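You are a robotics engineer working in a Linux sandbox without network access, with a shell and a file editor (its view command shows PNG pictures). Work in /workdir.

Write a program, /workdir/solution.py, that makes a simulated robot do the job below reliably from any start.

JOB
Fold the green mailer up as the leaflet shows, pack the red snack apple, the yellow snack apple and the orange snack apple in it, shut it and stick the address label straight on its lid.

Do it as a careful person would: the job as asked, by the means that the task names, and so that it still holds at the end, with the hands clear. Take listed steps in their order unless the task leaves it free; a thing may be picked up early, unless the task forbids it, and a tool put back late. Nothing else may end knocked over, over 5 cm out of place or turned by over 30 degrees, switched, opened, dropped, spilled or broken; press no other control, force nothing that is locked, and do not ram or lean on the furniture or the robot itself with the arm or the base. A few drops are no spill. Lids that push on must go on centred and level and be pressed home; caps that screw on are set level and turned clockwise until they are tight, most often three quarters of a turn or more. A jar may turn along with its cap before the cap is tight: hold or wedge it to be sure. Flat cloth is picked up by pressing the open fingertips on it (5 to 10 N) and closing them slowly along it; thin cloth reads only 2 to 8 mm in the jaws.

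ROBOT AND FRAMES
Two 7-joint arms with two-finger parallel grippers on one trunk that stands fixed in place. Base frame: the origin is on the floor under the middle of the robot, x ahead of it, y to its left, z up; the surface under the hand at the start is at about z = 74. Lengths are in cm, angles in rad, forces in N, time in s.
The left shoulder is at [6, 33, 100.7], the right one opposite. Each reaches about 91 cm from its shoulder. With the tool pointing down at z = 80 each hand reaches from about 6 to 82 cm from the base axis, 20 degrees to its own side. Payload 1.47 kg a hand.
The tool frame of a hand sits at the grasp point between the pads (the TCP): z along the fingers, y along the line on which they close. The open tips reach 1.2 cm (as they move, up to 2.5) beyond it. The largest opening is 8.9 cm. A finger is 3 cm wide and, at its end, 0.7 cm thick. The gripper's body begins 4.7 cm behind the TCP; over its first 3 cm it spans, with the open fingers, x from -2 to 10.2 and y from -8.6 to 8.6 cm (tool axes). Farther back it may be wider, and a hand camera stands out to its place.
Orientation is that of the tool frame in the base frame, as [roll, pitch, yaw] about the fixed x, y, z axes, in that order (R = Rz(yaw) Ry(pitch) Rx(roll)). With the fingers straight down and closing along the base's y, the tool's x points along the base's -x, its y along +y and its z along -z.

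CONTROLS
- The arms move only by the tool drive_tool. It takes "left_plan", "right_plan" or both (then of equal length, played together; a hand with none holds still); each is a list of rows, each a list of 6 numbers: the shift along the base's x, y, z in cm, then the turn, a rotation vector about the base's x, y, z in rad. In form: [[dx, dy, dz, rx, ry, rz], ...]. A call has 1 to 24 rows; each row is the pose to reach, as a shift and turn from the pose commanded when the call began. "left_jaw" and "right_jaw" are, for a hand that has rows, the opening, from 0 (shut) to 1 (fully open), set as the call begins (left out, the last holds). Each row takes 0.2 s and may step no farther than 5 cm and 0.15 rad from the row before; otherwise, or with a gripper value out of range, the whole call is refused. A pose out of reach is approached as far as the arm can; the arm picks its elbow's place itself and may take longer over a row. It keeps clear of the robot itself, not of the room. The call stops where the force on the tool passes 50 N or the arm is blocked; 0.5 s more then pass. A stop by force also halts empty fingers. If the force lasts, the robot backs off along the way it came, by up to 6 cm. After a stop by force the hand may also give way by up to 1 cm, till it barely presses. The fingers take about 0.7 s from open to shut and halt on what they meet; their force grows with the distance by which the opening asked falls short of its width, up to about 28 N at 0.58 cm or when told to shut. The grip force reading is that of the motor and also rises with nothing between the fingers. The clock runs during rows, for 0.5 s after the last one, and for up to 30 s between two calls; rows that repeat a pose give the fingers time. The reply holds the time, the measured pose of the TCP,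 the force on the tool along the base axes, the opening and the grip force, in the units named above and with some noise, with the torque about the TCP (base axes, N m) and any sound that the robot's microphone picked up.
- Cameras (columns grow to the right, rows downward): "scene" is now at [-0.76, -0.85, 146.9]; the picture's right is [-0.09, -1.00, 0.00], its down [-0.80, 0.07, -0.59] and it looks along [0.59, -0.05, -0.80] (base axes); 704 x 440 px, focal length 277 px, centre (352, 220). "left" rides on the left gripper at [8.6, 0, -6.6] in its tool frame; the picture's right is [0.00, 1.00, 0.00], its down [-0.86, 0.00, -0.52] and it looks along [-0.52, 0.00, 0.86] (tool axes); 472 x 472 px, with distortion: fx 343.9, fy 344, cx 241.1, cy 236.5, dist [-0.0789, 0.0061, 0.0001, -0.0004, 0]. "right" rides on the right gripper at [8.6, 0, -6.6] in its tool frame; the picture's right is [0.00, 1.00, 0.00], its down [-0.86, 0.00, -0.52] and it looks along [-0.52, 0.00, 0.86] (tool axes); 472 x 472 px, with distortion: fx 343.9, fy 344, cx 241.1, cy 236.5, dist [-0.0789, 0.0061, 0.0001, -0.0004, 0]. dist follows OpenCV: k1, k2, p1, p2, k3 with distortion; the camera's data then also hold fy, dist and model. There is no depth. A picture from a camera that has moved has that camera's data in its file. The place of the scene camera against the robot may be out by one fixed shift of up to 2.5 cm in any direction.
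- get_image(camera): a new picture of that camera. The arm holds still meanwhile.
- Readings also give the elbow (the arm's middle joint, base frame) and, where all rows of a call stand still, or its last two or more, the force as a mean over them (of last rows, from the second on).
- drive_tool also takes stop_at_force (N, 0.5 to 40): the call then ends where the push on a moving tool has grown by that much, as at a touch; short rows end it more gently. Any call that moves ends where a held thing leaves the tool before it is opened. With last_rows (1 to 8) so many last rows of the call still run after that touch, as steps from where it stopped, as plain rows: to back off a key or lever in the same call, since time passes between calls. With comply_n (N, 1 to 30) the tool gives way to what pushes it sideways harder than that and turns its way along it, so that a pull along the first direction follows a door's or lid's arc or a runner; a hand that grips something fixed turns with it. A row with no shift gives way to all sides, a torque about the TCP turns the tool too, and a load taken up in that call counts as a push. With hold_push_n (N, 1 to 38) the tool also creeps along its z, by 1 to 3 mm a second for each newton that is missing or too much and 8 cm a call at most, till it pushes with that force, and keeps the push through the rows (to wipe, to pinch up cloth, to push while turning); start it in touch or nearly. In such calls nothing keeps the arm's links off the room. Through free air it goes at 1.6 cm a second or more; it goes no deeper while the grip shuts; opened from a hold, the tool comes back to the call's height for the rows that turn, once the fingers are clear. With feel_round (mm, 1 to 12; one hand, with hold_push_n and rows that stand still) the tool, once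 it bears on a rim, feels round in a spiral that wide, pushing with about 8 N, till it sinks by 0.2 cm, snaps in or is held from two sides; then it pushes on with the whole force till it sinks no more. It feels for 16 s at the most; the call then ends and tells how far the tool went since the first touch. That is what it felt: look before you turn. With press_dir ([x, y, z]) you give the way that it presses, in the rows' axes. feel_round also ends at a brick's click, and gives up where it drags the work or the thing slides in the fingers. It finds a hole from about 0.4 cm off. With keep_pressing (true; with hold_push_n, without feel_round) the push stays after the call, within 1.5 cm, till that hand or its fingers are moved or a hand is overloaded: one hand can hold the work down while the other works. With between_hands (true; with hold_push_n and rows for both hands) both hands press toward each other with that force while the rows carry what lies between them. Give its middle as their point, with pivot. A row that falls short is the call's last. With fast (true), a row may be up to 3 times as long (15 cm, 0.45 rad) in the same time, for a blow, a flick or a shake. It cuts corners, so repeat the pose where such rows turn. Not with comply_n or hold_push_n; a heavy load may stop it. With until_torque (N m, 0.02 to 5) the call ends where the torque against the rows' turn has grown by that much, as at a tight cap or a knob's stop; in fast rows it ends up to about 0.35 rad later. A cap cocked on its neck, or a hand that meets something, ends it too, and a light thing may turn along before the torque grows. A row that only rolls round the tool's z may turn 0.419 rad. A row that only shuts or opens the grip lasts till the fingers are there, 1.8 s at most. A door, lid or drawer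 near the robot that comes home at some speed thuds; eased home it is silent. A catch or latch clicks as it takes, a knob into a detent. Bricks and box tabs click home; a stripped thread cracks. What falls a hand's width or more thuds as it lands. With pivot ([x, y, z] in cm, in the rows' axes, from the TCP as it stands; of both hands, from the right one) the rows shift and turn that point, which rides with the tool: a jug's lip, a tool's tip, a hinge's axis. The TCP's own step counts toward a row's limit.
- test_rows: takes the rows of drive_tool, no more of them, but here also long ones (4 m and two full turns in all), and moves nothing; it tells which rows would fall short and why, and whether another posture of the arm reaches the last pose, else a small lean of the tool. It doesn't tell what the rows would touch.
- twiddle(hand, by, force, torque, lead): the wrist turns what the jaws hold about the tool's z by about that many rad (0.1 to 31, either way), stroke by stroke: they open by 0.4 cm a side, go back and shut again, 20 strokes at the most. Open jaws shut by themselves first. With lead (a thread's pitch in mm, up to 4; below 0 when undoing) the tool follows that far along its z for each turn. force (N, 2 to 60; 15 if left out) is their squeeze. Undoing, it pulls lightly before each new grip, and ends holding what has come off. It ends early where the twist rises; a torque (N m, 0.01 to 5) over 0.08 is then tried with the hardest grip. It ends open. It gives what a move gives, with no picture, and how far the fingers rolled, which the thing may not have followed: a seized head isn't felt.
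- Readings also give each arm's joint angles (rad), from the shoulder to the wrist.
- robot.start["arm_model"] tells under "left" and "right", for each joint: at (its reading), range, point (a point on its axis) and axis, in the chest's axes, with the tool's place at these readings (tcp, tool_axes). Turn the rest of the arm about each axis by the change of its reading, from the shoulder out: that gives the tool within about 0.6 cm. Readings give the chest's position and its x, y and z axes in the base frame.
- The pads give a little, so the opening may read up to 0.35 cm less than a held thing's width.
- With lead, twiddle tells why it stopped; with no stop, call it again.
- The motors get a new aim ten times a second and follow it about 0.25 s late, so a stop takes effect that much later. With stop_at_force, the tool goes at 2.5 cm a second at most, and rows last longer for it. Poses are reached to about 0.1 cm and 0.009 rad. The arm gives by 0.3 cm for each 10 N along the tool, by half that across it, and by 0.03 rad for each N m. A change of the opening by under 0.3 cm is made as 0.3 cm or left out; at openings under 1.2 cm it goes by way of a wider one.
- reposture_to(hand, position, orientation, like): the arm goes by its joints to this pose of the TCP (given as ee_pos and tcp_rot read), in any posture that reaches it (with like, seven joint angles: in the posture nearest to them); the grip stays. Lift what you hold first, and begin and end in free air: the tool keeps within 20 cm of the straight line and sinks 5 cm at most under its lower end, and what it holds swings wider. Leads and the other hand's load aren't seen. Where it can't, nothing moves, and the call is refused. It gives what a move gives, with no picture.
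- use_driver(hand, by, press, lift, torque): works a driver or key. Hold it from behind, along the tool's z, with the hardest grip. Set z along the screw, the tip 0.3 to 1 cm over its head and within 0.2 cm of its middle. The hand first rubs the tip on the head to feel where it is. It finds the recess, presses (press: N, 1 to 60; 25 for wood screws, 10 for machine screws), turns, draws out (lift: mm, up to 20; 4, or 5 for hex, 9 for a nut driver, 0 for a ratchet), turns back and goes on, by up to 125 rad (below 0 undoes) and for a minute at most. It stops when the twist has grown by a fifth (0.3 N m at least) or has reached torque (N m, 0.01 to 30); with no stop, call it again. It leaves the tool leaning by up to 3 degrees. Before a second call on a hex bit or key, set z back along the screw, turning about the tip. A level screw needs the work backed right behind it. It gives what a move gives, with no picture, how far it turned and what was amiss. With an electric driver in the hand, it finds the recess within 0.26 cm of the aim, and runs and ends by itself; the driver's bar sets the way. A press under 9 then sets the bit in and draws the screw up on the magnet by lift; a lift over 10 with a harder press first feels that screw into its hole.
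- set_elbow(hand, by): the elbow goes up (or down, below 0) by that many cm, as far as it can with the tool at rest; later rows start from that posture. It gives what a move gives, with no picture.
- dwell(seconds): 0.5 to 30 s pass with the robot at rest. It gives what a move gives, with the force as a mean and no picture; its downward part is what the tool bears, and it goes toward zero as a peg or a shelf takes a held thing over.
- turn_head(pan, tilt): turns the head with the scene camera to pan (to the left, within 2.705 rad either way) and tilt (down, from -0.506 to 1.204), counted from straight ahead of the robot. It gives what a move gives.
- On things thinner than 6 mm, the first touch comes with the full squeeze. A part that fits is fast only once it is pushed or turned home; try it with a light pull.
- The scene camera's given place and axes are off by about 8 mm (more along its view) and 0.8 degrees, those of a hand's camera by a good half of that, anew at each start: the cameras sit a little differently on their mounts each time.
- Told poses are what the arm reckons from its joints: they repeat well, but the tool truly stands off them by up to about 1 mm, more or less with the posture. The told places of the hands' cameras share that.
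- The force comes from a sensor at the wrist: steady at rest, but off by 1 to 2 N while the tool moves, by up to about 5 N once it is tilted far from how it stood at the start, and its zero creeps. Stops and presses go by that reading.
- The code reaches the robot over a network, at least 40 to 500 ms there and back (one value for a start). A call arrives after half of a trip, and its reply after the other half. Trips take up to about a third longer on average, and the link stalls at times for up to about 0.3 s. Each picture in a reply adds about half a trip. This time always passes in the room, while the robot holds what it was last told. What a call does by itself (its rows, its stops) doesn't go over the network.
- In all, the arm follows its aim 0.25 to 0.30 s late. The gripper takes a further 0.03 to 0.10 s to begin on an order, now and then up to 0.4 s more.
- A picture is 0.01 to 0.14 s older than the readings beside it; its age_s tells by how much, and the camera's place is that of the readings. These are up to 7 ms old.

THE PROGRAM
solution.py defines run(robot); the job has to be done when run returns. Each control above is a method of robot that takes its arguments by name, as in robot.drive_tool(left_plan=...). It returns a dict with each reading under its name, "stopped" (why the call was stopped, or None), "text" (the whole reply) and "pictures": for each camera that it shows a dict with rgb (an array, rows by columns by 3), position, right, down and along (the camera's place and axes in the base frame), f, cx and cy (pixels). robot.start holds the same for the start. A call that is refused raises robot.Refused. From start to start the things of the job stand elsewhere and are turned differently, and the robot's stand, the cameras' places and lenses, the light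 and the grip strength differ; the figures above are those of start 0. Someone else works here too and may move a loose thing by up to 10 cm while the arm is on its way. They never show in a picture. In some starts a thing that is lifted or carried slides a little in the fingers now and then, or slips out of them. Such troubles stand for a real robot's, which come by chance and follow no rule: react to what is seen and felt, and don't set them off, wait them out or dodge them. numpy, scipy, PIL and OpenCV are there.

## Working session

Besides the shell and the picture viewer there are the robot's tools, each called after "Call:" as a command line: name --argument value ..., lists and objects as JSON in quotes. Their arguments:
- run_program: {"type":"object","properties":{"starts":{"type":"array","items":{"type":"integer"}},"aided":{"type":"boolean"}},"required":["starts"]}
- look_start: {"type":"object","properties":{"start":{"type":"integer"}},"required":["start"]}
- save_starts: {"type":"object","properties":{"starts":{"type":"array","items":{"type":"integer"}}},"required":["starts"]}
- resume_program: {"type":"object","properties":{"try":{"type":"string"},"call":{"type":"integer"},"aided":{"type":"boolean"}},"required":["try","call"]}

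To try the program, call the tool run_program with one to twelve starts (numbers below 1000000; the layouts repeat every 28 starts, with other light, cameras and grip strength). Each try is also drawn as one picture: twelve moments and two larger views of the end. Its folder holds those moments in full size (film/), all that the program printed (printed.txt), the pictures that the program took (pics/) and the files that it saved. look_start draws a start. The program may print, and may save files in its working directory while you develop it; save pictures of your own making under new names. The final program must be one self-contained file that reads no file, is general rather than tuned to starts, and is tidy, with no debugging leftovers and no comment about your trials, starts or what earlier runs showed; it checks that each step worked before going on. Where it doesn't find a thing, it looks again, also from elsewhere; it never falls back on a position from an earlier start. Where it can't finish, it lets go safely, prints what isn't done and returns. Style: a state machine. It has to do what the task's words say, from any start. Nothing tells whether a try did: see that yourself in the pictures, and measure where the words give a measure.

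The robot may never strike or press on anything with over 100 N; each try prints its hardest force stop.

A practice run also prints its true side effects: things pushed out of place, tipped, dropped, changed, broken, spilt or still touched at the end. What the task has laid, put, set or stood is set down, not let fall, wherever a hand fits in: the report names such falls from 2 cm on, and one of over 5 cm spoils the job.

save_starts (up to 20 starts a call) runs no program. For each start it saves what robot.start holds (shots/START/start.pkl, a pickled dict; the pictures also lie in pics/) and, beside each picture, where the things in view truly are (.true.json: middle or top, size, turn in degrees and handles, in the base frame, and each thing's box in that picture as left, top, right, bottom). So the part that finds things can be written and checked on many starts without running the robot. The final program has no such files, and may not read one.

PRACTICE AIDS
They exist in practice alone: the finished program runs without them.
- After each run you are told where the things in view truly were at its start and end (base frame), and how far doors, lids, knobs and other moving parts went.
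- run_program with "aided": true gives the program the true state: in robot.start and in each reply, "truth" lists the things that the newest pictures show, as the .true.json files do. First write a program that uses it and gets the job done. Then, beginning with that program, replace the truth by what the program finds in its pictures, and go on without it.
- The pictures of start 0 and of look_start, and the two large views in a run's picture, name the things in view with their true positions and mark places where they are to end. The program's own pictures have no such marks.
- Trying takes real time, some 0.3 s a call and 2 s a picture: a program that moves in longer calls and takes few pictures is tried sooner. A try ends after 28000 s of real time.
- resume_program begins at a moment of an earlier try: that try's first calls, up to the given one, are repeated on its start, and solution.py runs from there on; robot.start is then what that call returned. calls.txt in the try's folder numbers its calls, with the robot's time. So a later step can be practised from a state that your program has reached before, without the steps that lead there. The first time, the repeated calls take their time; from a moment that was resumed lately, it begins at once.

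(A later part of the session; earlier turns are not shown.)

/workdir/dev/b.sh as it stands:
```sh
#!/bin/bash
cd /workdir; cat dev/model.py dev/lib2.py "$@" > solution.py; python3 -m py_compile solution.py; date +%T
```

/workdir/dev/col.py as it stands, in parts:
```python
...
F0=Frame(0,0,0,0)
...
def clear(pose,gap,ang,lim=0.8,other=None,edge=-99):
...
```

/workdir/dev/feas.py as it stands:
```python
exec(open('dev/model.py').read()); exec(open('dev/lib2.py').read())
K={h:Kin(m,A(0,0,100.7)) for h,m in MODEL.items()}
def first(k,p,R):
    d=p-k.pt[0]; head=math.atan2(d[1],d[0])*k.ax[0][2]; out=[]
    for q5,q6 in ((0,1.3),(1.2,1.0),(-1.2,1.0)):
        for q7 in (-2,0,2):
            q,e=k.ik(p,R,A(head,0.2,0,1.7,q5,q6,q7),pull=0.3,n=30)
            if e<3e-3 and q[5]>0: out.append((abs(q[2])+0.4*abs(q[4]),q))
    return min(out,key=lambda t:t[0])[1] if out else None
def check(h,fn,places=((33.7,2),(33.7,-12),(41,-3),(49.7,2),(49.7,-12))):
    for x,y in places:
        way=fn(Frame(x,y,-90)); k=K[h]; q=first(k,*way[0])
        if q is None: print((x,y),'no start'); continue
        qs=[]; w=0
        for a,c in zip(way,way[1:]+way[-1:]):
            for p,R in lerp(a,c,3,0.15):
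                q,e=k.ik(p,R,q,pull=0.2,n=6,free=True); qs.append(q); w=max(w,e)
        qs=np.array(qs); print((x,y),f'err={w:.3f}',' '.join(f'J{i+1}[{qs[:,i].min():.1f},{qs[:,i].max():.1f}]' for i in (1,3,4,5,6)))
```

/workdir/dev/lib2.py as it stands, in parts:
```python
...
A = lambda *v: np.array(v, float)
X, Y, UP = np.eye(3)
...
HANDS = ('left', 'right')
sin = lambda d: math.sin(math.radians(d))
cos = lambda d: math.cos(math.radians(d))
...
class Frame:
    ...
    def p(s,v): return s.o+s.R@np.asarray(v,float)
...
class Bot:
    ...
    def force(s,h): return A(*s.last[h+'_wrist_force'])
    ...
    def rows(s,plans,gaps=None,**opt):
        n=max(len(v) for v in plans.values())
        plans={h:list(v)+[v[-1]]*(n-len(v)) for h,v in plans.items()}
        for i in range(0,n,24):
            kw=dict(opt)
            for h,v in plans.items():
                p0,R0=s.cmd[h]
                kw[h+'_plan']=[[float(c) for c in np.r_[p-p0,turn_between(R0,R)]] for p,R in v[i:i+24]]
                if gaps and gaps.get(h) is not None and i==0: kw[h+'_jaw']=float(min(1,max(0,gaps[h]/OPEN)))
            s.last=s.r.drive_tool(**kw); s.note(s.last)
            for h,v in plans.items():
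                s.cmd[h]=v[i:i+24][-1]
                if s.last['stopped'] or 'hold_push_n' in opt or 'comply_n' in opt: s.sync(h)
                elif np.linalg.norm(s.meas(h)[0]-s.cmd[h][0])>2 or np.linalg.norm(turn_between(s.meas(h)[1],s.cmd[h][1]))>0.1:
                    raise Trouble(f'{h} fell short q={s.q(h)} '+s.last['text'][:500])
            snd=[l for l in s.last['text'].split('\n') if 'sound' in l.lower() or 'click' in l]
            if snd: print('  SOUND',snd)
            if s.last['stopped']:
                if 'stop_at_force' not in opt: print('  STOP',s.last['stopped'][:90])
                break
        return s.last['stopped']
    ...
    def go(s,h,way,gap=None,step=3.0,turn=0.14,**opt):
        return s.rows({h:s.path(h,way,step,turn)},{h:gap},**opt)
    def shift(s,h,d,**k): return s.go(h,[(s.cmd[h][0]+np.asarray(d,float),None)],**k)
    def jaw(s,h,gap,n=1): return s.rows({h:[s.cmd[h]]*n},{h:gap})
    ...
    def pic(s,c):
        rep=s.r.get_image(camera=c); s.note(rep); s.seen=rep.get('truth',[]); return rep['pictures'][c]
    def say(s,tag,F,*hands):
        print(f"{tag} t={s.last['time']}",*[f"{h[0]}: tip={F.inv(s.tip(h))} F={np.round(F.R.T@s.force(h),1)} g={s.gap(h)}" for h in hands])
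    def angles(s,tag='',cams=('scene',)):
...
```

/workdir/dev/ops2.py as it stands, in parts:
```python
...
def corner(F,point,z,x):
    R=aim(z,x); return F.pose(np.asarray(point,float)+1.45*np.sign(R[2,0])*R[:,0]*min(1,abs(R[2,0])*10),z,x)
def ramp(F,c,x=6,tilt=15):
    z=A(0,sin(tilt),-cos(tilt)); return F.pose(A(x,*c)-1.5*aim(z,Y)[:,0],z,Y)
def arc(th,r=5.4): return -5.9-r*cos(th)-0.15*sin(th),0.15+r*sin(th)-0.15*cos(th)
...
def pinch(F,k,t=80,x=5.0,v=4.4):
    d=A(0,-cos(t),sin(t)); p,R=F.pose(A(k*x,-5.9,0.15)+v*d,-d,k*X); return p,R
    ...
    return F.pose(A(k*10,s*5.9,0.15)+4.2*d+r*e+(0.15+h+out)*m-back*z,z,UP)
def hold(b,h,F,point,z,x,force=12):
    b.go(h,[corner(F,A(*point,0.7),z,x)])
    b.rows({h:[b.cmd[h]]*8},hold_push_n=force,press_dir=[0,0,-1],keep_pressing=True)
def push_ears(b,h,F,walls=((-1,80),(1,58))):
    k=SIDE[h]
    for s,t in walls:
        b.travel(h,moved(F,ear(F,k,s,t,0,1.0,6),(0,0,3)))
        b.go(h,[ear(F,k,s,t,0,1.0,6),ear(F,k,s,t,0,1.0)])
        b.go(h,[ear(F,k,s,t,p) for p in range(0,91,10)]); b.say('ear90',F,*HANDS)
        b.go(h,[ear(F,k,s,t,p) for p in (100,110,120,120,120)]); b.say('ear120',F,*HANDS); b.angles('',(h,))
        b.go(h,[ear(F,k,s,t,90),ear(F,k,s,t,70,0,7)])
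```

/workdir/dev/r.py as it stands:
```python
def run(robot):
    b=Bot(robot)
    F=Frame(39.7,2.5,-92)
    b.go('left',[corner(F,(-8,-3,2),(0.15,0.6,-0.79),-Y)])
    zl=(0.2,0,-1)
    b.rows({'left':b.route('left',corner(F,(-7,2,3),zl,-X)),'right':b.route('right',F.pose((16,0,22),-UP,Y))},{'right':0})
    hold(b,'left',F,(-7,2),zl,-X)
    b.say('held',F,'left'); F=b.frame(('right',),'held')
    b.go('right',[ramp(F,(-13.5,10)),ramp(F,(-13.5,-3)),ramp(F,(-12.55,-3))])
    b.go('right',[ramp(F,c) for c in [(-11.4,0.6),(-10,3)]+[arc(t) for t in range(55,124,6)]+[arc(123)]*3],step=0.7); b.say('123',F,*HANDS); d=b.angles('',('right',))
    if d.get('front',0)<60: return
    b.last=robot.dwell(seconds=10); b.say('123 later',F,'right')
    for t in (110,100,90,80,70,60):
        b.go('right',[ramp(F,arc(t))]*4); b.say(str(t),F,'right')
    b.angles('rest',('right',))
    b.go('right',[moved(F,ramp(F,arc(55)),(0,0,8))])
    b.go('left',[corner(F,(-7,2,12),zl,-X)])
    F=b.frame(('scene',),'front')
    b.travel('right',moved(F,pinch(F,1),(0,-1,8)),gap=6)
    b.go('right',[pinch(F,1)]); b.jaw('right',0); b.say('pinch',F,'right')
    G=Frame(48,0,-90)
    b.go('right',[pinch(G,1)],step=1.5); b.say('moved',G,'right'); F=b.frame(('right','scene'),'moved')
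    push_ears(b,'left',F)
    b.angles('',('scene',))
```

Call:
resume_program --try "runs/020_start7" --call 27 --aided true

```text
start 7: the program ran to its end; ended at 76 s after 10 calls; force stops 1, the hardest at 50 N; side effects: apple mailer is still touched; picture: runs/022_start7/film.png
truly, at the start (base frame, cm): green mailer middle [48.4, 3.6, 74.1], turned -105.0 degrees; snack apple middle [48.2, -34.5, 76.5], turned -3.0 degrees; green mailer inside top [48.8, 3.5, 74.3], turned -105.0 degrees; snack apple middle [62.7, -37.9, 76.6], turned -105.0 degrees; snack apple middle [61.9, -20.2, 76.6], turned -143.0 degrees; address label middle [60.8, 35.2, 81.5], turned -94.0 degrees; green mailer front wall middle [39.4, 6.0, 74.1], turned to 0.0 degrees (shut 90.0, open 0.0); green mailer left front ear middle [42.8, 18.2, 74.1], turned to -0.0 degrees (shut 90.0, open 0.0); green mailer left outer wall middle [52.0, 16.9, 74.1], turned to -0.0 degrees (shut 90.0, open 0.0); green mailer back wall middle [57.4, 1.1, 74.1], turned to -0.0 degrees (shut 90.0, open 0.0); green mailer left wall top middle [53.0, 20.5, 74.1], turned to 0.0 degrees (shut 90.0, open 0.0); green mailer left back ear middle [60.6, 13.3, 74.1], turned to 0.0 degrees (shut 90.0, open 0.0); green mailer right inner wall middle [42.8, -17.0, 74.1], turned to 0.0 degrees (shut 90.0, open 0.0); green mailer right front ear middle [36.2, -6.2, 74.1], turned to -0.0 degrees (shut 90.0, open 0.0); green mailer left inner wall middle [54.0, 24.1, 74.1], turned to 0.0 degrees (shut 90.0, open 0.0); green mailer right outer wall middle [44.8, -9.7, 74.1], turned to -0.0 degrees (shut 90.0, open 0.0)
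truly, at the end (base frame, cm): green mailer middle [40.7, 2.3, 74.1], turned -87.0 degrees; green mailer inside top [41.1, 2.3, 74.3], turned -87.0 degrees; address label middle [60.8, 35.2, 81.5], turned -94.0 degrees; green mailer left outer wall middle [40.0, 16.1, 74.2], turned to 0.3 degrees (shut 90.0, open 0.0); green mailer back wall middle [48.6, 2.7, 77.0], turned to 55.6 degrees (shut 90.0, open 0.0); green mailer front wall middle [31.4, 1.8, 74.2], turned to 0.1 degrees (shut 90.0, open 0.0); green mailer left back ear middle [47.8, 15.3, 76.9], turned to 0.1 degrees (shut 90.0, open 0.0); green mailer right front ear middle [32.2, -10.8, 74.2], turned to 0.6 degrees (shut 90.0, open 0.0); green mailer left wall top middle [39.8, 19.9, 74.2], turned to -0.3 degrees (shut 90.0, open 0.0); green mailer right outer wall middle [41.5, -11.5, 74.2], turned to -0.0 degrees (shut 90.0, open 0.0); green mailer left front ear middle [30.9, 14.4, 74.2], turned to 0.1 degrees (shut 90.0, open 0.0); green mailer left lid wing middle [53.1, 14.8, 84.6], turned to 0.1 degrees (shut 90.0, open 0.0); green mailer lid middle [53.7, 3.0, 84.6], turned to 0.5 degrees (shut 90.0, open 0.0); green mailer right wall top middle [41.7, -15.2, 74.2], turned to 0.2 degrees (shut 90.0, open 0.0); green mailer left inner wall middle [39.6, 23.6, 74.2], turned to -0.2 degrees (shut 90.0, open 0.0); green mailer right back ear middle [49.2, -9.9, 76.9], turned to 0.1 degrees (shut 90.0, open 0.0)
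truly, parts that move: green mailer front wall turns from 90 (shut) to 0 (open) degrees: 0 at the start, 0 to 1.2 on the way, 0.1 at the end; green mailer left front ear turns from 90 (shut) to 0 (open) degrees: -0 at the start, -0 to 0.1 on the way, 0.1 at the end; green mailer left outer wall turns from 90 (shut) to 0 (open) degrees: -0 at the start, -0 to 0.3 on the way, 0.3 at the end; green mailer back wall turns from 90 (shut) to 0 (open) degrees: -0 at the start, -0 to 58 on the way, 55.6 at the end; green mailer left wall top turns from 90 (shut) to 0 (open) degrees: 0 at the start, -0.3 to 0 on the way, -0.3 at the end; green mailer left back ear turns from 90 (shut) to 0 (open) degrees: 0 at the start, 0 to 0.1 on the way, 0.1 at the end; green mailer right inner wall turns from 90 (shut) to 0 (open) degrees: 0 at the start, 0 to 0 on the way, 0 at the end; green mailer right front ear turns from 90 (shut) to 0 (open) degrees: -0 at the start, -0 to 0.6 on the way, 0.6 at the end
  STOP stopped in row 1 (left hand): the force on the tool passed its limit at 50 N (the readings
held t=64.6 l: tip=[-5.79  1.79  0.51] F=[-1.2 -4.6 12.3] g=0.0
ANG held M=(39.6, 2.6, 74.1, -92.0, 0) back=57.6 front=1.2
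123 t=75.7 l: tip=[-5.61  2.32  0.53] F=[-0.3  0.8 11.8] g=0.0 r: tip=[ 6.02 -4.43  4.35] F=[-0.3 -0.1  0.1] g=0.0
ANG  M=(40.7, 2.3, 74.1, -87.0, 0) back=55.6
```

```bash
cd /workdir
python3 - <<'E'
s=open('dev/ops2.py').read()
a=s.index('def hold('); c=s.index('def push_ears(')
s=s[:a]+'''def hold(b,h,F,point,z,x,force=13):
    b.go(h,[corner(F,A(*point,0.8),z,x)])
    b.go(h,[corner(F,A(*point,0.1),z,x)],step=0.25)
    for _ in range(3):
        miss=force-b.force(h)[2]; print('   press',b.force(h))
        if abs(miss)<4: break
        b.shift(h,-UP*np.clip(miss/35,-0.3,0.3))
'''+s[c:]
open('dev/ops2.py','w').write(s)
s=open('dev/ops2.py').read().replace('x=6,tilt=15):\n    z=A(0,sin(tilt),-cos(tilt))','x=3.2,tilt=18):\n    z=A(-0.12,sin(tilt),-cos(tilt))')
open('dev/ops2.py','w').write(s)
s=open('dev/r.py').read()
s=s.replace("zl=(0.2,0,-1)","zl=(0.7,-0.05,-1)").replace("(-7,2,3),zl,-X","(1,3.5,3),zl,X").replace("(-7,2),zl,-X","(1,3.5),zl,X").replace("(-7,2,12),zl,-X","(-9,2,14),zl,X")
open('dev/r.py','w').write(s)
E
cat > dev/t1.py <<'E'
exec(open('dev/col.py').read()); exec(open('dev/ops2.py').read())
for zl,x in (((0.7,-0.05,-1),X),((0.5,-0.05,-1),-X)):
  H=corner(F0,(1,3.5,.3),zl,x)
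  print(clear(H,0,dict(front=122,back=56),lim=1.5))
  for c,th in (((-12.55,-3),0),(arc(60),60),(arc(123),122)): print(th,clear(ramp(F0,c),0,dict(front=th,back=56),other=(H,0),edge=-7.2))
  check('left',lambda F:[corner(F,(1,3.5,.3),zl,x)])
E
python3 dev/t1.py
```

```text
tip+/base:-0.0 tip+/table:0.3 knu+/front:1.4 tip-/base:-0.1 tip-/table:0.2 fin-/back:1.2 knu-/back:1.0 knu-/lid:1.1 body/back:1.4
0 tip+/front:0.8 fin+/front:0.5 tip-/front:0.7 fin-/front:0.4 hands:6.6
60 tip+/front:-0.1 tip-/front:-0.1 hands:4.5
122 tip+/front:-0.1 tip-/front:-0.1 hands:0.0
(33.7, 2) err=0.000 J2[0.2,0.2] J4[2.4,2.4] J5[1.5,1.5] J6[0.5,0.5] J7[-2.2,-2.2]
(33.7, -12) err=0.000 J2[0.5,0.5] J4[2.1,2.1] J5[1.4,1.4] J6[0.4,0.4] J7[-1.9,-1.9]
(41, -3) err=0.000 J2[0.4,0.4] J4[2.2,2.2] J5[1.3,1.3] J6[0.5,0.5] J7[-2.0,-2.0]
(49.7, 2) err=0.000 J2[0.6,0.6] J4[2.0,2.0] J5[1.1,1.1] J6[0.7,0.7] J7[-2.0,-2.0]
(49.7, -12) err=0.000 J2[0.7,0.7] J4[1.7,1.7] J5[1.0,1.0] J6[0.6,0.6] J7[-1.7,-1.7]
tip+/base:-0.1 tip+/table:0.2 fin+/back:1.4 knu+/back:1.3 knu+/lid:1.4 tip-/base:-0.0 tip-/table:0.3 cam/back:1.2 cam/Lbear:1.2
0 tip+/front:0.8 fin+/front:0.5 tip-/front:0.7 fin-/front:0.4 hands:6.3
60 tip+/front:-0.1 tip-/front:-0.1 hands:4.1
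122 tip+/front:-0.1 tip-/front:-0.1 hands:2.1
(33.7, 2) err=0.000 J2[0.2,0.2] J4[2.4,2.4] J5[1.2,1.2] J6[0.4,0.4] J7[1.3,1.3]
(33.7, -12) err=0.000 J2[0.5,0.5] J4[2.1,2.1] J5[1.0,1.0] J6[0.4,0.4] J7[1.6,1.6]
(41, -3) err=0.000 J2[0.4,0.4] J4[2.1,2.1] J5[1.0,1.0] J6[0.5,0.5] J7[1.4,1.4]
(49.7, 2) err=0.000 J2[0.6,0.6] J4[1.9,1.9] J5[0.8,0.8] J6[0.6,0.6] J7[1.4,1.4]
(49.7, -12) err=0.000 J2[0.8,0.8] J4[1.6,1.6] J5[0.7,0.7] J6[0.6,0.6] J7[1.7,1.7]
```

```bash
cd /workdir; sed -i 's/z=A(-0.12,sin(tilt)/z=A(-0.25,sin(tilt)/' dev/ops2.py; sed -i 's/zl=(0.7,-0.05,-1)/zl=(0.45,0.05,-1)/; s/,zl,X/,zl,-X/g; s/(1,3.5/(1.5,3.5/g' dev/r.py; dev/b.sh dev/ops2.py dev/r.py; cat dev/r.py
```

```text
09:07:20
def run(robot):
    b=Bot(robot)
    F=Frame(39.7,2.5,-92)
    b.go('left',[corner(F,(-8,-3,2),(0.15,0.6,-0.79),-Y)])
    zl=(0.45,0.05,-1)
    b.rows({'left':b.route('left',corner(F,(1.5,3.5,3),zl,-X)),'right':b.route('right',F.pose((16,0,22),-UP,Y))},{'right':0})
    hold(b,'left',F,(1.5,3.5),zl,-X)
    b.say('held',F,'left'); F=b.frame(('right',),'held')
    b.go('right',[ramp(F,(-13.5,10)),ramp(F,(-13.5,-3)),ramp(F,(-12.55,-3))])
    b.go('right',[ramp(F,c) for c in [(-11.4,0.6),(-10,3)]+[arc(t) for t in range(55,124,6)]+[arc(123)]*3],step=0.7); b.say('123',F,*HANDS); d=b.angles('',('right',))
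    if d.get('front',0)<60: return
    b.last=robot.dwell(seconds=10); b.say('123 later',F,'right')
    for t in (110,100,90,80,70,60):
        b.go('right',[ramp(F,arc(t))]*4); b.say(str(t),F,'right')
    b.angles('rest',('right',))
    b.go('right',[moved(F,ramp(F,arc(55)),(0,0,8))])
    b.go('left',[corner(F,(-9,2,14),zl,-X)])
    F=b.frame(('scene',),'front')
    b.travel('right',moved(F,pinch(F,1),(0,-1,8)),gap=6)
    b.go('right',[pinch(F,1)]); b.jaw('right',0); b.say('pinch',F,'right')
    G=Frame(48,0,-90)
    b.go('right',[pinch(G,1)],step=1.5); b.say('moved',G,'right'); F=b.frame(('right','scene'),'moved')
    push_ears(b,'left',F)
    b.angles('',('scene',))
```

Call:
resume_program --try "runs/020_start7" --call 27 --aided true

```text
start 7: the program ran to its end; ended at 128 s after 41 calls; force stops 0; side effects: apple mailer front is still touched; picture: runs/023_start7/film.png
truly, at the start (base frame, cm): green mailer middle [48.4, 3.6, 74.1], turned -105.0 degrees; snack apple middle [48.2, -34.5, 76.5], turned -3.0 degrees; green mailer inside top [48.8, 3.5, 74.3], turned -105.0 degrees; snack apple middle [62.7, -37.9, 76.6], turned -105.0 degrees; snack apple middle [61.9, -20.2, 76.6], turned -143.0 degrees; address label middle [60.8, 35.2, 81.5], turned -94.0 degrees; green mailer front wall middle [39.4, 6.0, 74.1], turned to 0.0 degrees (shut 90.0, open 0.0); green mailer left front ear middle [42.8, 18.2, 74.1], turned to -0.0 degrees (shut 90.0, open 0.0); green mailer left outer wall middle [52.0, 16.9, 74.1], turned to -0.0 degrees (shut 90.0, open 0.0); green mailer back wall middle [57.4, 1.1, 74.1], turned to -0.0 degrees (shut 90.0, open 0.0); green mailer left wall top middle [53.0, 20.5, 74.1], turned to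 0.0 degrees (shut 90.0, open 0.0); green mailer left back ear middle [60.6, 13.3, 74.1], turned to 0.0 degrees (shut 90.0, open 0.0); green mailer right inner wall middle [42.8, -17.0, 74.1], turned to 0.0 degrees (shut 90.0, open 0.0); green mailer right front ear middle [36.2, -6.2, 74.1], turned to -0.0 degrees (shut 90.0, open 0.0); green mailer left inner wall middle [54.0, 24.1, 74.1], turned to 0.0 degrees (shut 90.0, open 0.0); green mailer right outer wall middle [44.8, -9.7, 74.1], turned to -0.0 degrees (shut 90.0, open 0.0)
truly, at the end (base frame, cm): green mailer middle [48.1, -0.1, 74.2], turned -90.0 degrees; snack apple middle [48.2, -34.5, 76.5], turned -3.0 degrees; green mailer inside top [48.5, -0.1, 74.3], turned -90.0 degrees; snack apple middle [62.7, -37.9, 76.6], turned -105.0 degrees; address label middle [65.3, 34.2, 81.5], turned -82.0 degrees; green mailer front wall middle [41.6, 0.0, 77.6], turned to 79.5 degrees (shut 90.0, open 0.0); green mailer right front ear middle [41.6, -12.7, 77.5], turned to 0.5 degrees (shut 90.0, open 0.0); green mailer left inner wall middle [48.2, 21.3, 74.2], turned to -0.2 degrees (shut 90.0, open 0.0); green mailer left back ear middle [54.1, 11.4, 78.1], turned to 54.3 degrees (shut 90.0, open 0.0); green mailer left wall top middle [48.2, 17.5, 74.2], turned to -0.2 degrees (shut 90.0, open 0.0); green mailer left lid wing middle [60.9, 11.7, 84.8], turned to 0.1 degrees (shut 90.0, open 0.0); green mailer left outer wall middle [48.2, 13.7, 74.2], turned to 0.3 degrees (shut 90.0, open 0.0); green mailer right outer wall middle [48.1, -13.9, 74.2], turned to 0.1 degrees (shut 90.0, open 0.0); green mailer left front ear middle [43.9, 11.2, 77.9], turned to 60.9 degrees (shut 90.0, open 0.0); green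 mailer right wall top middle [48.0, -17.6, 74.2], turned to 0.2 degrees (shut 90.0, open 0.0); green mailer back wall middle [55.9, -0.1, 77.1], turned to 57.2 degrees (shut 90.0, open 0.0)
truly, parts that move: green mailer front wall turns from 90 (shut) to 0 (open) degrees: 0 at the start, 0 to 117.8 on the way, 79.5 at the end; green mailer left front ear turns from 90 (shut) to 0 (open) degrees: -0 at the start, -0 to 118 on the way, 60.9 at the end; green mailer left outer wall turns from 90 (shut) to 0 (open) degrees: -0 at the start, -0 to 0.7 on the way, 0.3 at the end; green mailer back wall turns from 90 (shut) to 0 (open) degrees: -0 at the start, -0 to 85 on the way, 57.2 at the end; green mailer left wall top turns from 90 (shut) to 0 (open) degrees: 0 at the start, -0.3 to 0 on the way, -0.2 at the end; green mailer left back ear turns from 90 (shut) to 0 (open) degrees: 0 at the start, 0 to 104.7 on the way, 54.3 at the end; green mailer right inner wall turns from 90 (shut) to 0 (open) degrees: 0 at the start, 0 to 0.1 on the way, 0.1 at the end; green mailer right front ear turns from 90 (shut) to 0 (open) degrees: -0 at the start, -0 to 0.6 on the way, 0.5 at the end
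   press [-5.2  4.6 22.9]
   press [-4.2  3.8 19.3]
   press [-3.3  2.9 15.3]
held t=60.7 l: tip=[2.63 3.38 0.87] F=[-2.8 -3.4 15.3] g=0.0
ANG held M=(39.7, 2.5, 74.1, -92.0, 0) back=57.5 front=1.2
123 t=71.7 l: tip=[2.68 3.88 0.9 ] F=[-0.2  4.5 12.1] g=0.0 r: tip=[ 3.13 -4.7   4.27] F=[ 0.5 -3.9  0.8] g=0.0
ANG  M=(40.2, 2.5, 74.1, -92.0, 0) back=55.8 front=117.6
123 later t=82.8 r: tip=[ 3.12 -4.69  4.27] F=[ 0.2 -3.5  0.5] g=0.0
110 t=84.3 r: tip=[ 3.04 -5.66  4.88] F=[ 0.4 -1.5  1.3] g=0.0
100 t=85.9 r: tip=[ 3.07 -6.53  5.09] F=[-0.3 -1.1  0.6] g=0.0
90 t=87.5 r: tip=[ 3.05 -7.41  5.08] F=[-0.2 -1.5  0.6] g=0.0
80 t=89.1 r: tip=[ 3.02 -8.39  5.08] F=[-0.1 -0.6  0.3] g=0.0
70 t=90.7 r: tip=[ 3.12 -9.22  4.78] F=[-0.5  0.1  0.1] g=0.0
60 t=92.3 r: tip=[  3.1  -10.14   4.35] F=[-0.3 -0.1  0. ] g=0.0
ANG rest M=(40.2, 2.5, 74.1, -92.0, 0) back=55.8 front=69.1
ANG front M=(40.0, 2.6, 74.1, -92.0, 0) front=69.0 back=55.6 tuck flap=1.4
pinch t=102.6 r: tip=[ 4.98 -6.57  4.51] F=[-0.2 -0.3  0.3] g=0.27
moved t=104.6 r: tip=[ 4.97 -6.58  4.49] F=[-0.  -0.5  0.1] g=0.27
ANG moved M=(48.1, -0.1, 74.2, -90.0, 0) front=79.6 back=52.5
ear90 t=114.9 l: tip=[-10.95  -3.24   4.  ] F=[ 0.2 -1.3 -0.7] g=0.0 r: tip=[ 4.92 -6.72  4.49] F=[1.1 0.4 0.6] g=0.33
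ear120 t=116.7 l: tip=[-9.14 -3.28  4.  ] F=[-0.3 -0.2 -1.2] g=0.0 r: tip=[ 4.94 -6.73  4.5 ] F=[ 1.4 -0.2  0.6] g=0.33
ANG  M=(48.1, -0.2, 74.2, -91.0, 0) L front ear=118.0 front=79.4 back=52.7
  STOP stopped in row 3 (left hand): the arm was blocked (hand on something outside); the command
  STOP stopped in row 3 (left hand): the arm was blocked (hand on something outside); the command
ear90 t=123.6 l: tip=[-15.34  11.96   4.68] F=[ 1.  -3.4 -1.9] g=0.0 r: tip=[ 4.86 -6.73  4.5 ] F=[-0.1 -0.6  0.7] g=0.27
ear120 t=125.8 l: tip=[-9.64  5.61  5.84] F=[-3.2 -0.1  2.8] g=0.0 r: tip=[ 5.12 -6.76  4.46] F=[ 3.4 -0.7  0.4] g=0.33
ANG  M=(48.2, -0.6, 74.2, -92.0, 0) L back ear=104.7 front=79.7 L front ear=60.9 back=84.9
ANG  M=(48.1, -0.1, 74.2, -90.0, 0) front=79.5 L back ear=54.3 L front ear=60.9 back=57.2
```

```bash
cd /workdir
tr '\n' ';' < runs/023_start7/calls.txt | sed 's/drive_tool/D/g; s/get_image/I/g'
```

```text
1 5.6 s D;2 8.6 s D;3 10.1 s D;4 11.7 s D;5 14.1 s D;6 14.3 s I;7 16.9 s D;8 17.1 s I;9 17.5 s I;10 19.2 s D;11 19.4 s I;12 25.1 s D;13 27.8 s D;14 29.0 s D;15 30.8 s D;16 31.0 s I;17 32.5 s D;18 34.3 s D;19 36.2 s D;20 37.4 s D;21 39.0 s D;22 39.2 s I;23 41.5 s D;24 46.9 s D;25 47.1 s I;26 47.5 s I;27 51.8 s D;28 52.8 s D;29 56.4 s D;30 57.3 s D;31 58.7 s D;32 59.7 s D;33 60.7 s D;34 60.9 s I;35 64.7 s D;36 70.3 s D;37 71.7 s D;38 71.9 s I;39 82.8 s dwell;40 84.3 s D;41 85.9 s D;42 87.5 s D;43 89.1 s D;44 90.7 s D;45 92.3 s D;46 92.5 s I;47 94.1 s D;48 96.1 s D;49 96.4 s I;50 99.5 s D;51 101.0 s D;52 102.6 s D;53 104.6 s D;54 104.8 s I;55 105.2 s I;56 110.7 s D;57 112.1 s D;58 114.9 s D;59 116.7 s D;60 116.9 s I;61 118.6 s D;62 120.2 s D;63 121.7 s D;64 123.6 s D;65 125.8 s D;66 126.0 s I;67 127.7 s D;68 127.9 s I;
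```

View /workdir/runs/023_start7/film.png

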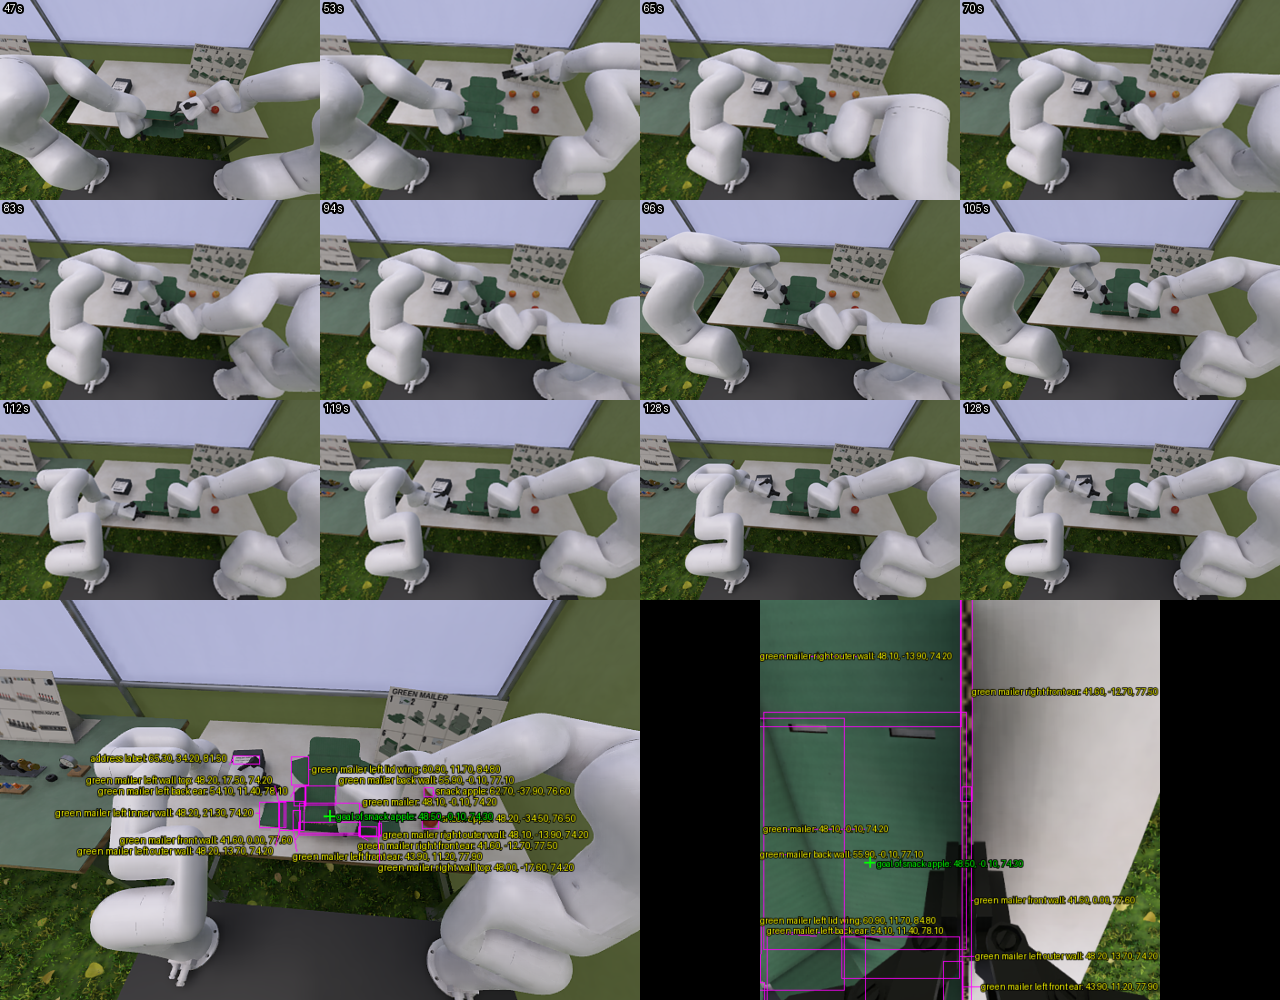

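```bash
cd /workdir; cat > dev/r.py <<'E'
def run(robot):
    b=Bot(robot); F=Frame(48.1,-0.1,-90)
    b.go('left',[(F.p((-22,-3,25)),None)])
    def arcto(a,c): b.go('right',[pinch(F,1,t,x=5.1) for t in np.linspace(a,c,int(abs(a-c)/6)+2)[1:]])
    def rest(tag):
        b.jaw('right',4); b.angles(tag,('right',)); b.jaw('right',0)
    arcto(80,118); b.last=robot.dwell(seconds=30); print(b.last['right_moment']); arcto(118,75); rest('118 30s')
    for i in range(3): arcto(75,118); arcto(118,75)
    rest('118 x3')
    arcto(75,126); print(b.last['right_moment']); b.angles('126',('right',)); arcto(126,134); print(b.last['right_moment']); b.angles('134',('right',)); arcto(134,78); b.jaw('right',4); b.angles('rest',('right',))
    b.last=robot.dwell(seconds=20); b.angles('rest 20 s',('right',))
E
dev/b.sh dev/ops2.py dev/r.py
```

```text
09:12:02
```

Call:
resume_program --try "runs/023_start7" --call 53 --aided true

```text
start 7: the program ran to its end; ended at 192 s after 25 calls; force stops 0; side effects: none; picture: runs/024_start7/film.png
truly, at the start (base frame, cm): green mailer middle [48.4, 3.6, 74.1], turned -105.0 degrees; snack apple middle [48.2, -34.5, 76.5], turned -3.0 degrees; green mailer inside top [48.8, 3.5, 74.3], turned -105.0 degrees; snack apple middle [62.7, -37.9, 76.6], turned -105.0 degrees; snack apple middle [61.9, -20.2, 76.6], turned -143.0 degrees; address label middle [60.8, 35.2, 81.5], turned -94.0 degrees; green mailer front wall middle [39.4, 6.0, 74.1], turned to 0.0 degrees (shut 90.0, open 0.0); green mailer left front ear middle [42.8, 18.2, 74.1], turned to -0.0 degrees (shut 90.0, open 0.0); green mailer left outer wall middle [52.0, 16.9, 74.1], turned to -0.0 degrees (shut 90.0, open 0.0); green mailer back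 wall middle [57.4, 1.1, 74.1], turned to -0.0 degrees (shut 90.0, open 0.0); green mailer left wall top middle [53.0, 20.5, 74.1], turned to 0.0 degrees (shut 90.0, open 0.0); green mailer left back ear middle [60.6, 13.3, 74.1], turned to 0.0 degrees (shut 90.0, open 0.0); green mailer right inner wall middle [42.8, -17.0, 74.1], turned to 0.0 degrees (shut 90.0, open 0.0); green mailer right front ear middle [36.2, -6.2, 74.1], turned to -0.0 degrees (shut 90.0, open 0.0); green mailer left inner wall middle [54.0, 24.1, 74.1], turned to 0.0 degrees (shut 90.0, open 0.0); green mailer right outer wall middle [44.8, -9.7, 74.1], turned to -0.0 degrees (shut 90.0, open 0.0)
truly, at the end (base frame, cm): green mailer middle [48.0, -0.5, 74.1], turned -90.0 degrees; snack apple middle [48.2, -34.5, 76.5], turned -3.0 degrees; green mailer inside top [48.4, -0.5, 74.3], turned -90.0 degrees; address label middle [60.8, 35.2, 81.5], turned -94.0 degrees; green mailer front wall middle [41.2, -0.5, 77.4], turned to 74.3 degrees (shut 90.0, open 0.0); green mailer right front ear middle [41.2, -13.1, 77.3], turned to 0.1 degrees (shut 90.0, open 0.0); green mailer right outer wall middle [48.0, -14.3, 74.2], turned to 0.1 degrees (shut 90.0, open 0.0); green mailer back wall middle [56.0, -0.5, 76.9], turned to 52.4 degrees (shut 90.0, open 0.0); green mailer right back ear middle [55.9, -13.1, 76.8], turned to 0.1 degrees (shut 90.0, open 0.0); green mailer left front ear middle [41.2, 12.2, 77.3], turned to 0.0 degrees (shut 90.0, open 0.0); green mailer right inner wall middle [48.0, -21.8, 74.2], turned to 0.1 degrees (shut 90.0, open 0.0); green mailer left outer wall middle [48.0, 13.3, 74.2], turned to 0.2 degrees (shut 90.0, open 0.0); green mailer lid middle [61.7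, -0.5, 84.1], turned to -0.3 degrees (shut 90.0, open 0.0); green mailer right lid wing middle [61.7, -12.3, 84.2], turned to 0.1 degrees (shut 90.0, open 0.0); green mailer left back ear middle [56.0, 12.1, 76.8], turned to 0.1 degrees (shut 90.0, open 0.0); green mailer left wall top middle [48.0, 17.1, 74.2], turned to 0.0 degrees (shut 90.0, open 0.0)
truly, parts that move: green mailer front wall turns from 90 (shut) to 0 (open) degrees: 0 at the start, 0 to 133 on the way, 74.3 at the end; green mailer left front ear turns from 90 (shut) to 0 (open) degrees: -0 at the start, -0 to 0.1 on the way, 0 at the end; green mailer left outer wall turns from 90 (shut) to 0 (open) degrees: -0 at the start, -0 to 0.7 on the way, 0.2 at the end; green mailer back wall turns from 90 (shut) to 0 (open) degrees: -0 at the start, -0 to 58 on the way, 52.4 at the end; green mailer left wall top turns from 90 (shut) to 0 (open) degrees: 0 at the start, -0.3 to 0 on the way, 0 at the end; green mailer left back ear turns from 90 (shut) to 0 (open) degrees: 0 at the start, 0 to 0.1 on the way, 0.1 at the end; green mailer right inner wall turns from 90 (shut) to 0 (open) degrees: 0 at the start, 0 to 0.1 on the way, 0.1 at the end; green mailer right front ear turns from 90 (shut) to 0 (open) degrees: -0 at the start, -0 to 0.6 on the way, 0.1 at the end
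[-0.1, -0.14, -0.02]
ANG 118 30s M=(48.1, -0.4, 74.1, -90.0, 0) front=69.2 back=53.3
ANG 118 x3 M=(48.1, -0.4, 74.1, -90.0, 0) front=69.2 back=52.6
[-0.1, -0.14, 0.02]
ANG 126 M=(48.3, -0.4, 74.2, -90.0, 1) front=124.8 back=52.2
[-0.03, -0.1, -0.04]
ANG 134 M=(48.4, -0.4, 74.2, -90.0, 1) front=132.9 back=52.2
ANG rest M=(48.0, -0.5, 74.1, -90.0, 0) front=74.3 back=52.4
ANG rest 20 s M=(48.0, -0.5, 74.1, -90.0, 0) front=74.3 back=52.4
```

```bash
cd /workdir
cat > dev/r.py <<'E'
def run(robot):
    b=Bot(robot); F=Frame(40.2,2.5,-92)
    def P(th,r=5.6):
        tilt=np.interp(th,(140,170),(18,0)); return ramp(F,arc(th,r),tilt=tilt)
    b.go('right',[P(t) for t in (128,134,140,140)]); b.say('140',F,*HANDS); b.angles('',('right',))
    b.go('left',[corner(F,(0.5,3.5,2),(0.45,0.05,-1),-X),corner(F,(-12,3.5,10),(0.45,0.05,-1),-X)]); b.say('free',F,*HANDS); b.angles('',('right',))
    for top in (158,178):
        b.go('right',[P(t) for t in np.r_[np.arange(140,top,5),top,top,top]]); b.say(top,F,'right'); b.angles('',('right',))
        b.go('right',[P(t) for t in range(top-10,69,-10)]); b.angles('rest',('right','left'))
        if top<170: break
    b.go('left',[corner(F,(1.5,3.5,3),(0.45,0.05,-1),-X)]); hold(b,'left',F,(1.5,3.5),(0.45,0.05,-1),-X)
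    b.go('right',[P(t) for t in range(80,141,10)])
    b.go('left',[corner(F,(0.5,3.5,2),(0.45,0.05,-1),-X),corner(F,(-12,3.5,10),(0.45,0.05,-1),-X)])
    top=178
    b.go('right',[P(t) for t in np.r_[np.arange(140,top,5),top,top,top]]); b.say(top,F,'right'); b.angles('',('right',))
    b.go('right',[P(t) for t in range(top-10,69,-10)]); b.angles('rest',('right','left'))
E
dev/b.sh dev/ops2.py dev/r.py
```

```text
09:19:01
```

Call:
resume_program --try "runs/023_start7" --call 37 --aided true

```text
start 7: the program ran to its end; ended at 98 s after 20 calls; force stops 0; side effects: none; picture: runs/025_start7/film.png
truly, at the start (base frame, cm): green mailer middle [48.4, 3.6, 74.1], turned -105.0 degrees; snack apple middle [48.2, -34.5, 76.5], turned -3.0 degrees; green mailer inside top [48.8, 3.5, 74.3], turned -105.0 degrees; snack apple middle [62.7, -37.9, 76.6], turned -105.0 degrees; snack apple middle [61.9, -20.2, 76.6], turned -143.0 degrees; address label middle [60.8, 35.2, 81.5], turned -94.0 degrees; green mailer front wall middle [39.4, 6.0, 74.1], turned to 0.0 degrees (shut 90.0, open 0.0); green mailer left front ear middle [42.8, 18.2, 74.1], turned to -0.0 degrees (shut 90.0, open 0.0); green mailer left outer wall middle [52.0, 16.9, 74.1], turned to -0.0 degrees (shut 90.0, open 0.0); green mailer back wall middle [57.4, 1.1, 74.1], turned to -0.0 degrees (shut 90.0, open 0.0); green mailer left wall top middle [53.0, 20.5, 74.1], turned to 0.0 degrees (shut 90.0, open 0.0); green mailer left back ear middle [60.6, 13.3, 74.1], turned to 0.0 degrees (shut 90.0, open 0.0); green mailer right inner wall middle [42.8, -17.0, 74.1], turned to 0.0 degrees (shut 90.0, open 0.0); green mailer right front ear middle [36.2, -6.2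, 74.1], turned to -0.0 degrees (shut 90.0, open 0.0); green mailer left inner wall middle [54.0, 24.1, 74.1], turned to 0.0 degrees (shut 90.0, open 0.0); green mailer right outer wall middle [44.8, -9.7, 74.1], turned to -0.0 degrees (shut 90.0, open 0.0)
truly, at the end (base frame, cm): green mailer middle [47.4, 3.6, 74.1], turned -84.0 degrees; snack apple middle [48.2, -34.5, 76.5], turned -3.0 degrees; green mailer inside top [47.8, 3.6, 74.3], turned -84.0 degrees; snack apple middle [62.7, -37.9, 76.6], turned -105.0 degrees; snack apple middle [61.9, -20.2, 76.6], turned -143.0 degrees; address label middle [60.8, 35.2, 81.5], turned -94.0 degrees; green mailer left front ear middle [39.4, 15.5, 77.3], turned to -1.3 degrees (shut 90.0, open 0.0); green mailer front wall middle [40.6, 2.9, 77.5], turned to 74.8 degrees (shut 90.0, open 0.0); green mailer left outer wall middle [46.0, 17.3, 74.2], turned to 0.1 degrees (shut 90.0, open 0.0); green mailer left wall top middle [45.7, 21.1, 74.2], turned to -0.1 degrees (shut 90.0, open 0.0); green mailer left back ear middle [54.1, 16.9, 76.8], turned to 0.1 degrees (shut 90.0, open 0.0); green mailer right front ear middle [41.9, -9.7, 77.3], turned to -1.3 degrees (shut 90.0, open 0.0); green mailer left inner wall middle [45.3, 24.8, 74.2], turned to -0.1 degrees (shut 90.0, open 0.0); green mailer left lid wing middle [59.9, 16.7, 84.1], turned to 0.1 degrees (shut 90.0, open 0.0); green mailer back wall middle [55.4, 4.4, 76.9], turned to 51.7 degrees (shut 90.0, open 0.0); green mailer lid middle [61.1, 4.9, 84.1], turned to 0.0 degrees (shut 90.0, open 0.0)
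truly, parts that move: green mailer front wall turns from 90 (shut) to 0 (open) degrees: 0 at the start, 0 to 139.2 on the way, 74.8 at the end; green mailer left front ear turns from 90 (shut) to 0 (open) degrees: -0 at the start, -8.4 to 0.1 on the way, -1.3 at the end; green mailer left outer wall turns from 90 (shut) to 0 (open) degrees: -0 at the start, -0 to 0.7 on the way, 0.1 at the end; green mailer back wall turns from 90 (shut) to 0 (open) degrees: -0 at the start, -0 to 58 on the way, 51.7 at the end; green mailer left wall top turns from 90 (shut) to 0 (open) degrees: 0 at the start, -0.3 to 0 on the way, -0.1 at the end; green mailer left back ear turns from 90 (shut) to 0 (open) degrees: 0 at the start, 0 to 0.1 on the way, 0.1 at the end; green mailer right inner wall turns from 90 (shut) to 0 (open) degrees: 0 at the start, 0 to 0.1 on the way, 0.1 at the end; green mailer right front ear turns from 90 (shut) to 0 (open) degrees: -0 at the start, -8.4 to 0.6 on the way, -1.3 at the end
140 t=73.2 l: tip=[2.7  3.39 0.9 ] F=[-0.1  4.5 12. ] g=0.0 r: tip=[ 3.04 -3.21  3.53] F=[ 1.5 -7.   4.6] g=0.0
ANG  M=(40.2, 2.5, 74.1, -92.0, 0) back=55.8 front=139.2 R front ear=-8.4 L front ear=-8.4
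free t=75.6 l: tip=[-10.73   2.84   9.91] F=[ 0.6 -0.1 -0.4] g=0.0 r: tip=[ 2.98 -2.94  3.58] F=[-0.3 -1.2  3.2] g=0.0
ANG  M=(41.1, 2.6, 74.1, -90.0, 0) front=134.0 back=54.8
158 t=78.2 r: tip=[ 3.11 -2.01  2.31] F=[-0.2 -0.3  0.1] g=0.0
ANG  M=(46.0, 2.7, 74.2, -84.0, 0) front=79.6 R front ear=-1.3 L front ear=-1.3 back=52.6
ANG rest M=(46.0, 2.7, 74.1, -84.0, 0) front=75.6 L front ear=-1.3 R front ear=-1.3 back=52.6
   press [-2.7  1.  18. ]
   press [-2.5  0.5 16.5]
178 t=94.3 r: tip=[ 3.07 -1.45  0.89] F=[ 1.  -1.8  6.9] g=0.0
ANG  M=(47.4, 3.6, 74.1, -84.0, 0) front=76.2 R front ear=-1.3 L front ear=-1.3 back=51.7
ANG rest M=(47.4, 3.6, 74.1, -84.0, 0) L front ear=-1.3 front=74.8 R front ear=-1.3 back=51.7 tuck flap=1.3
```

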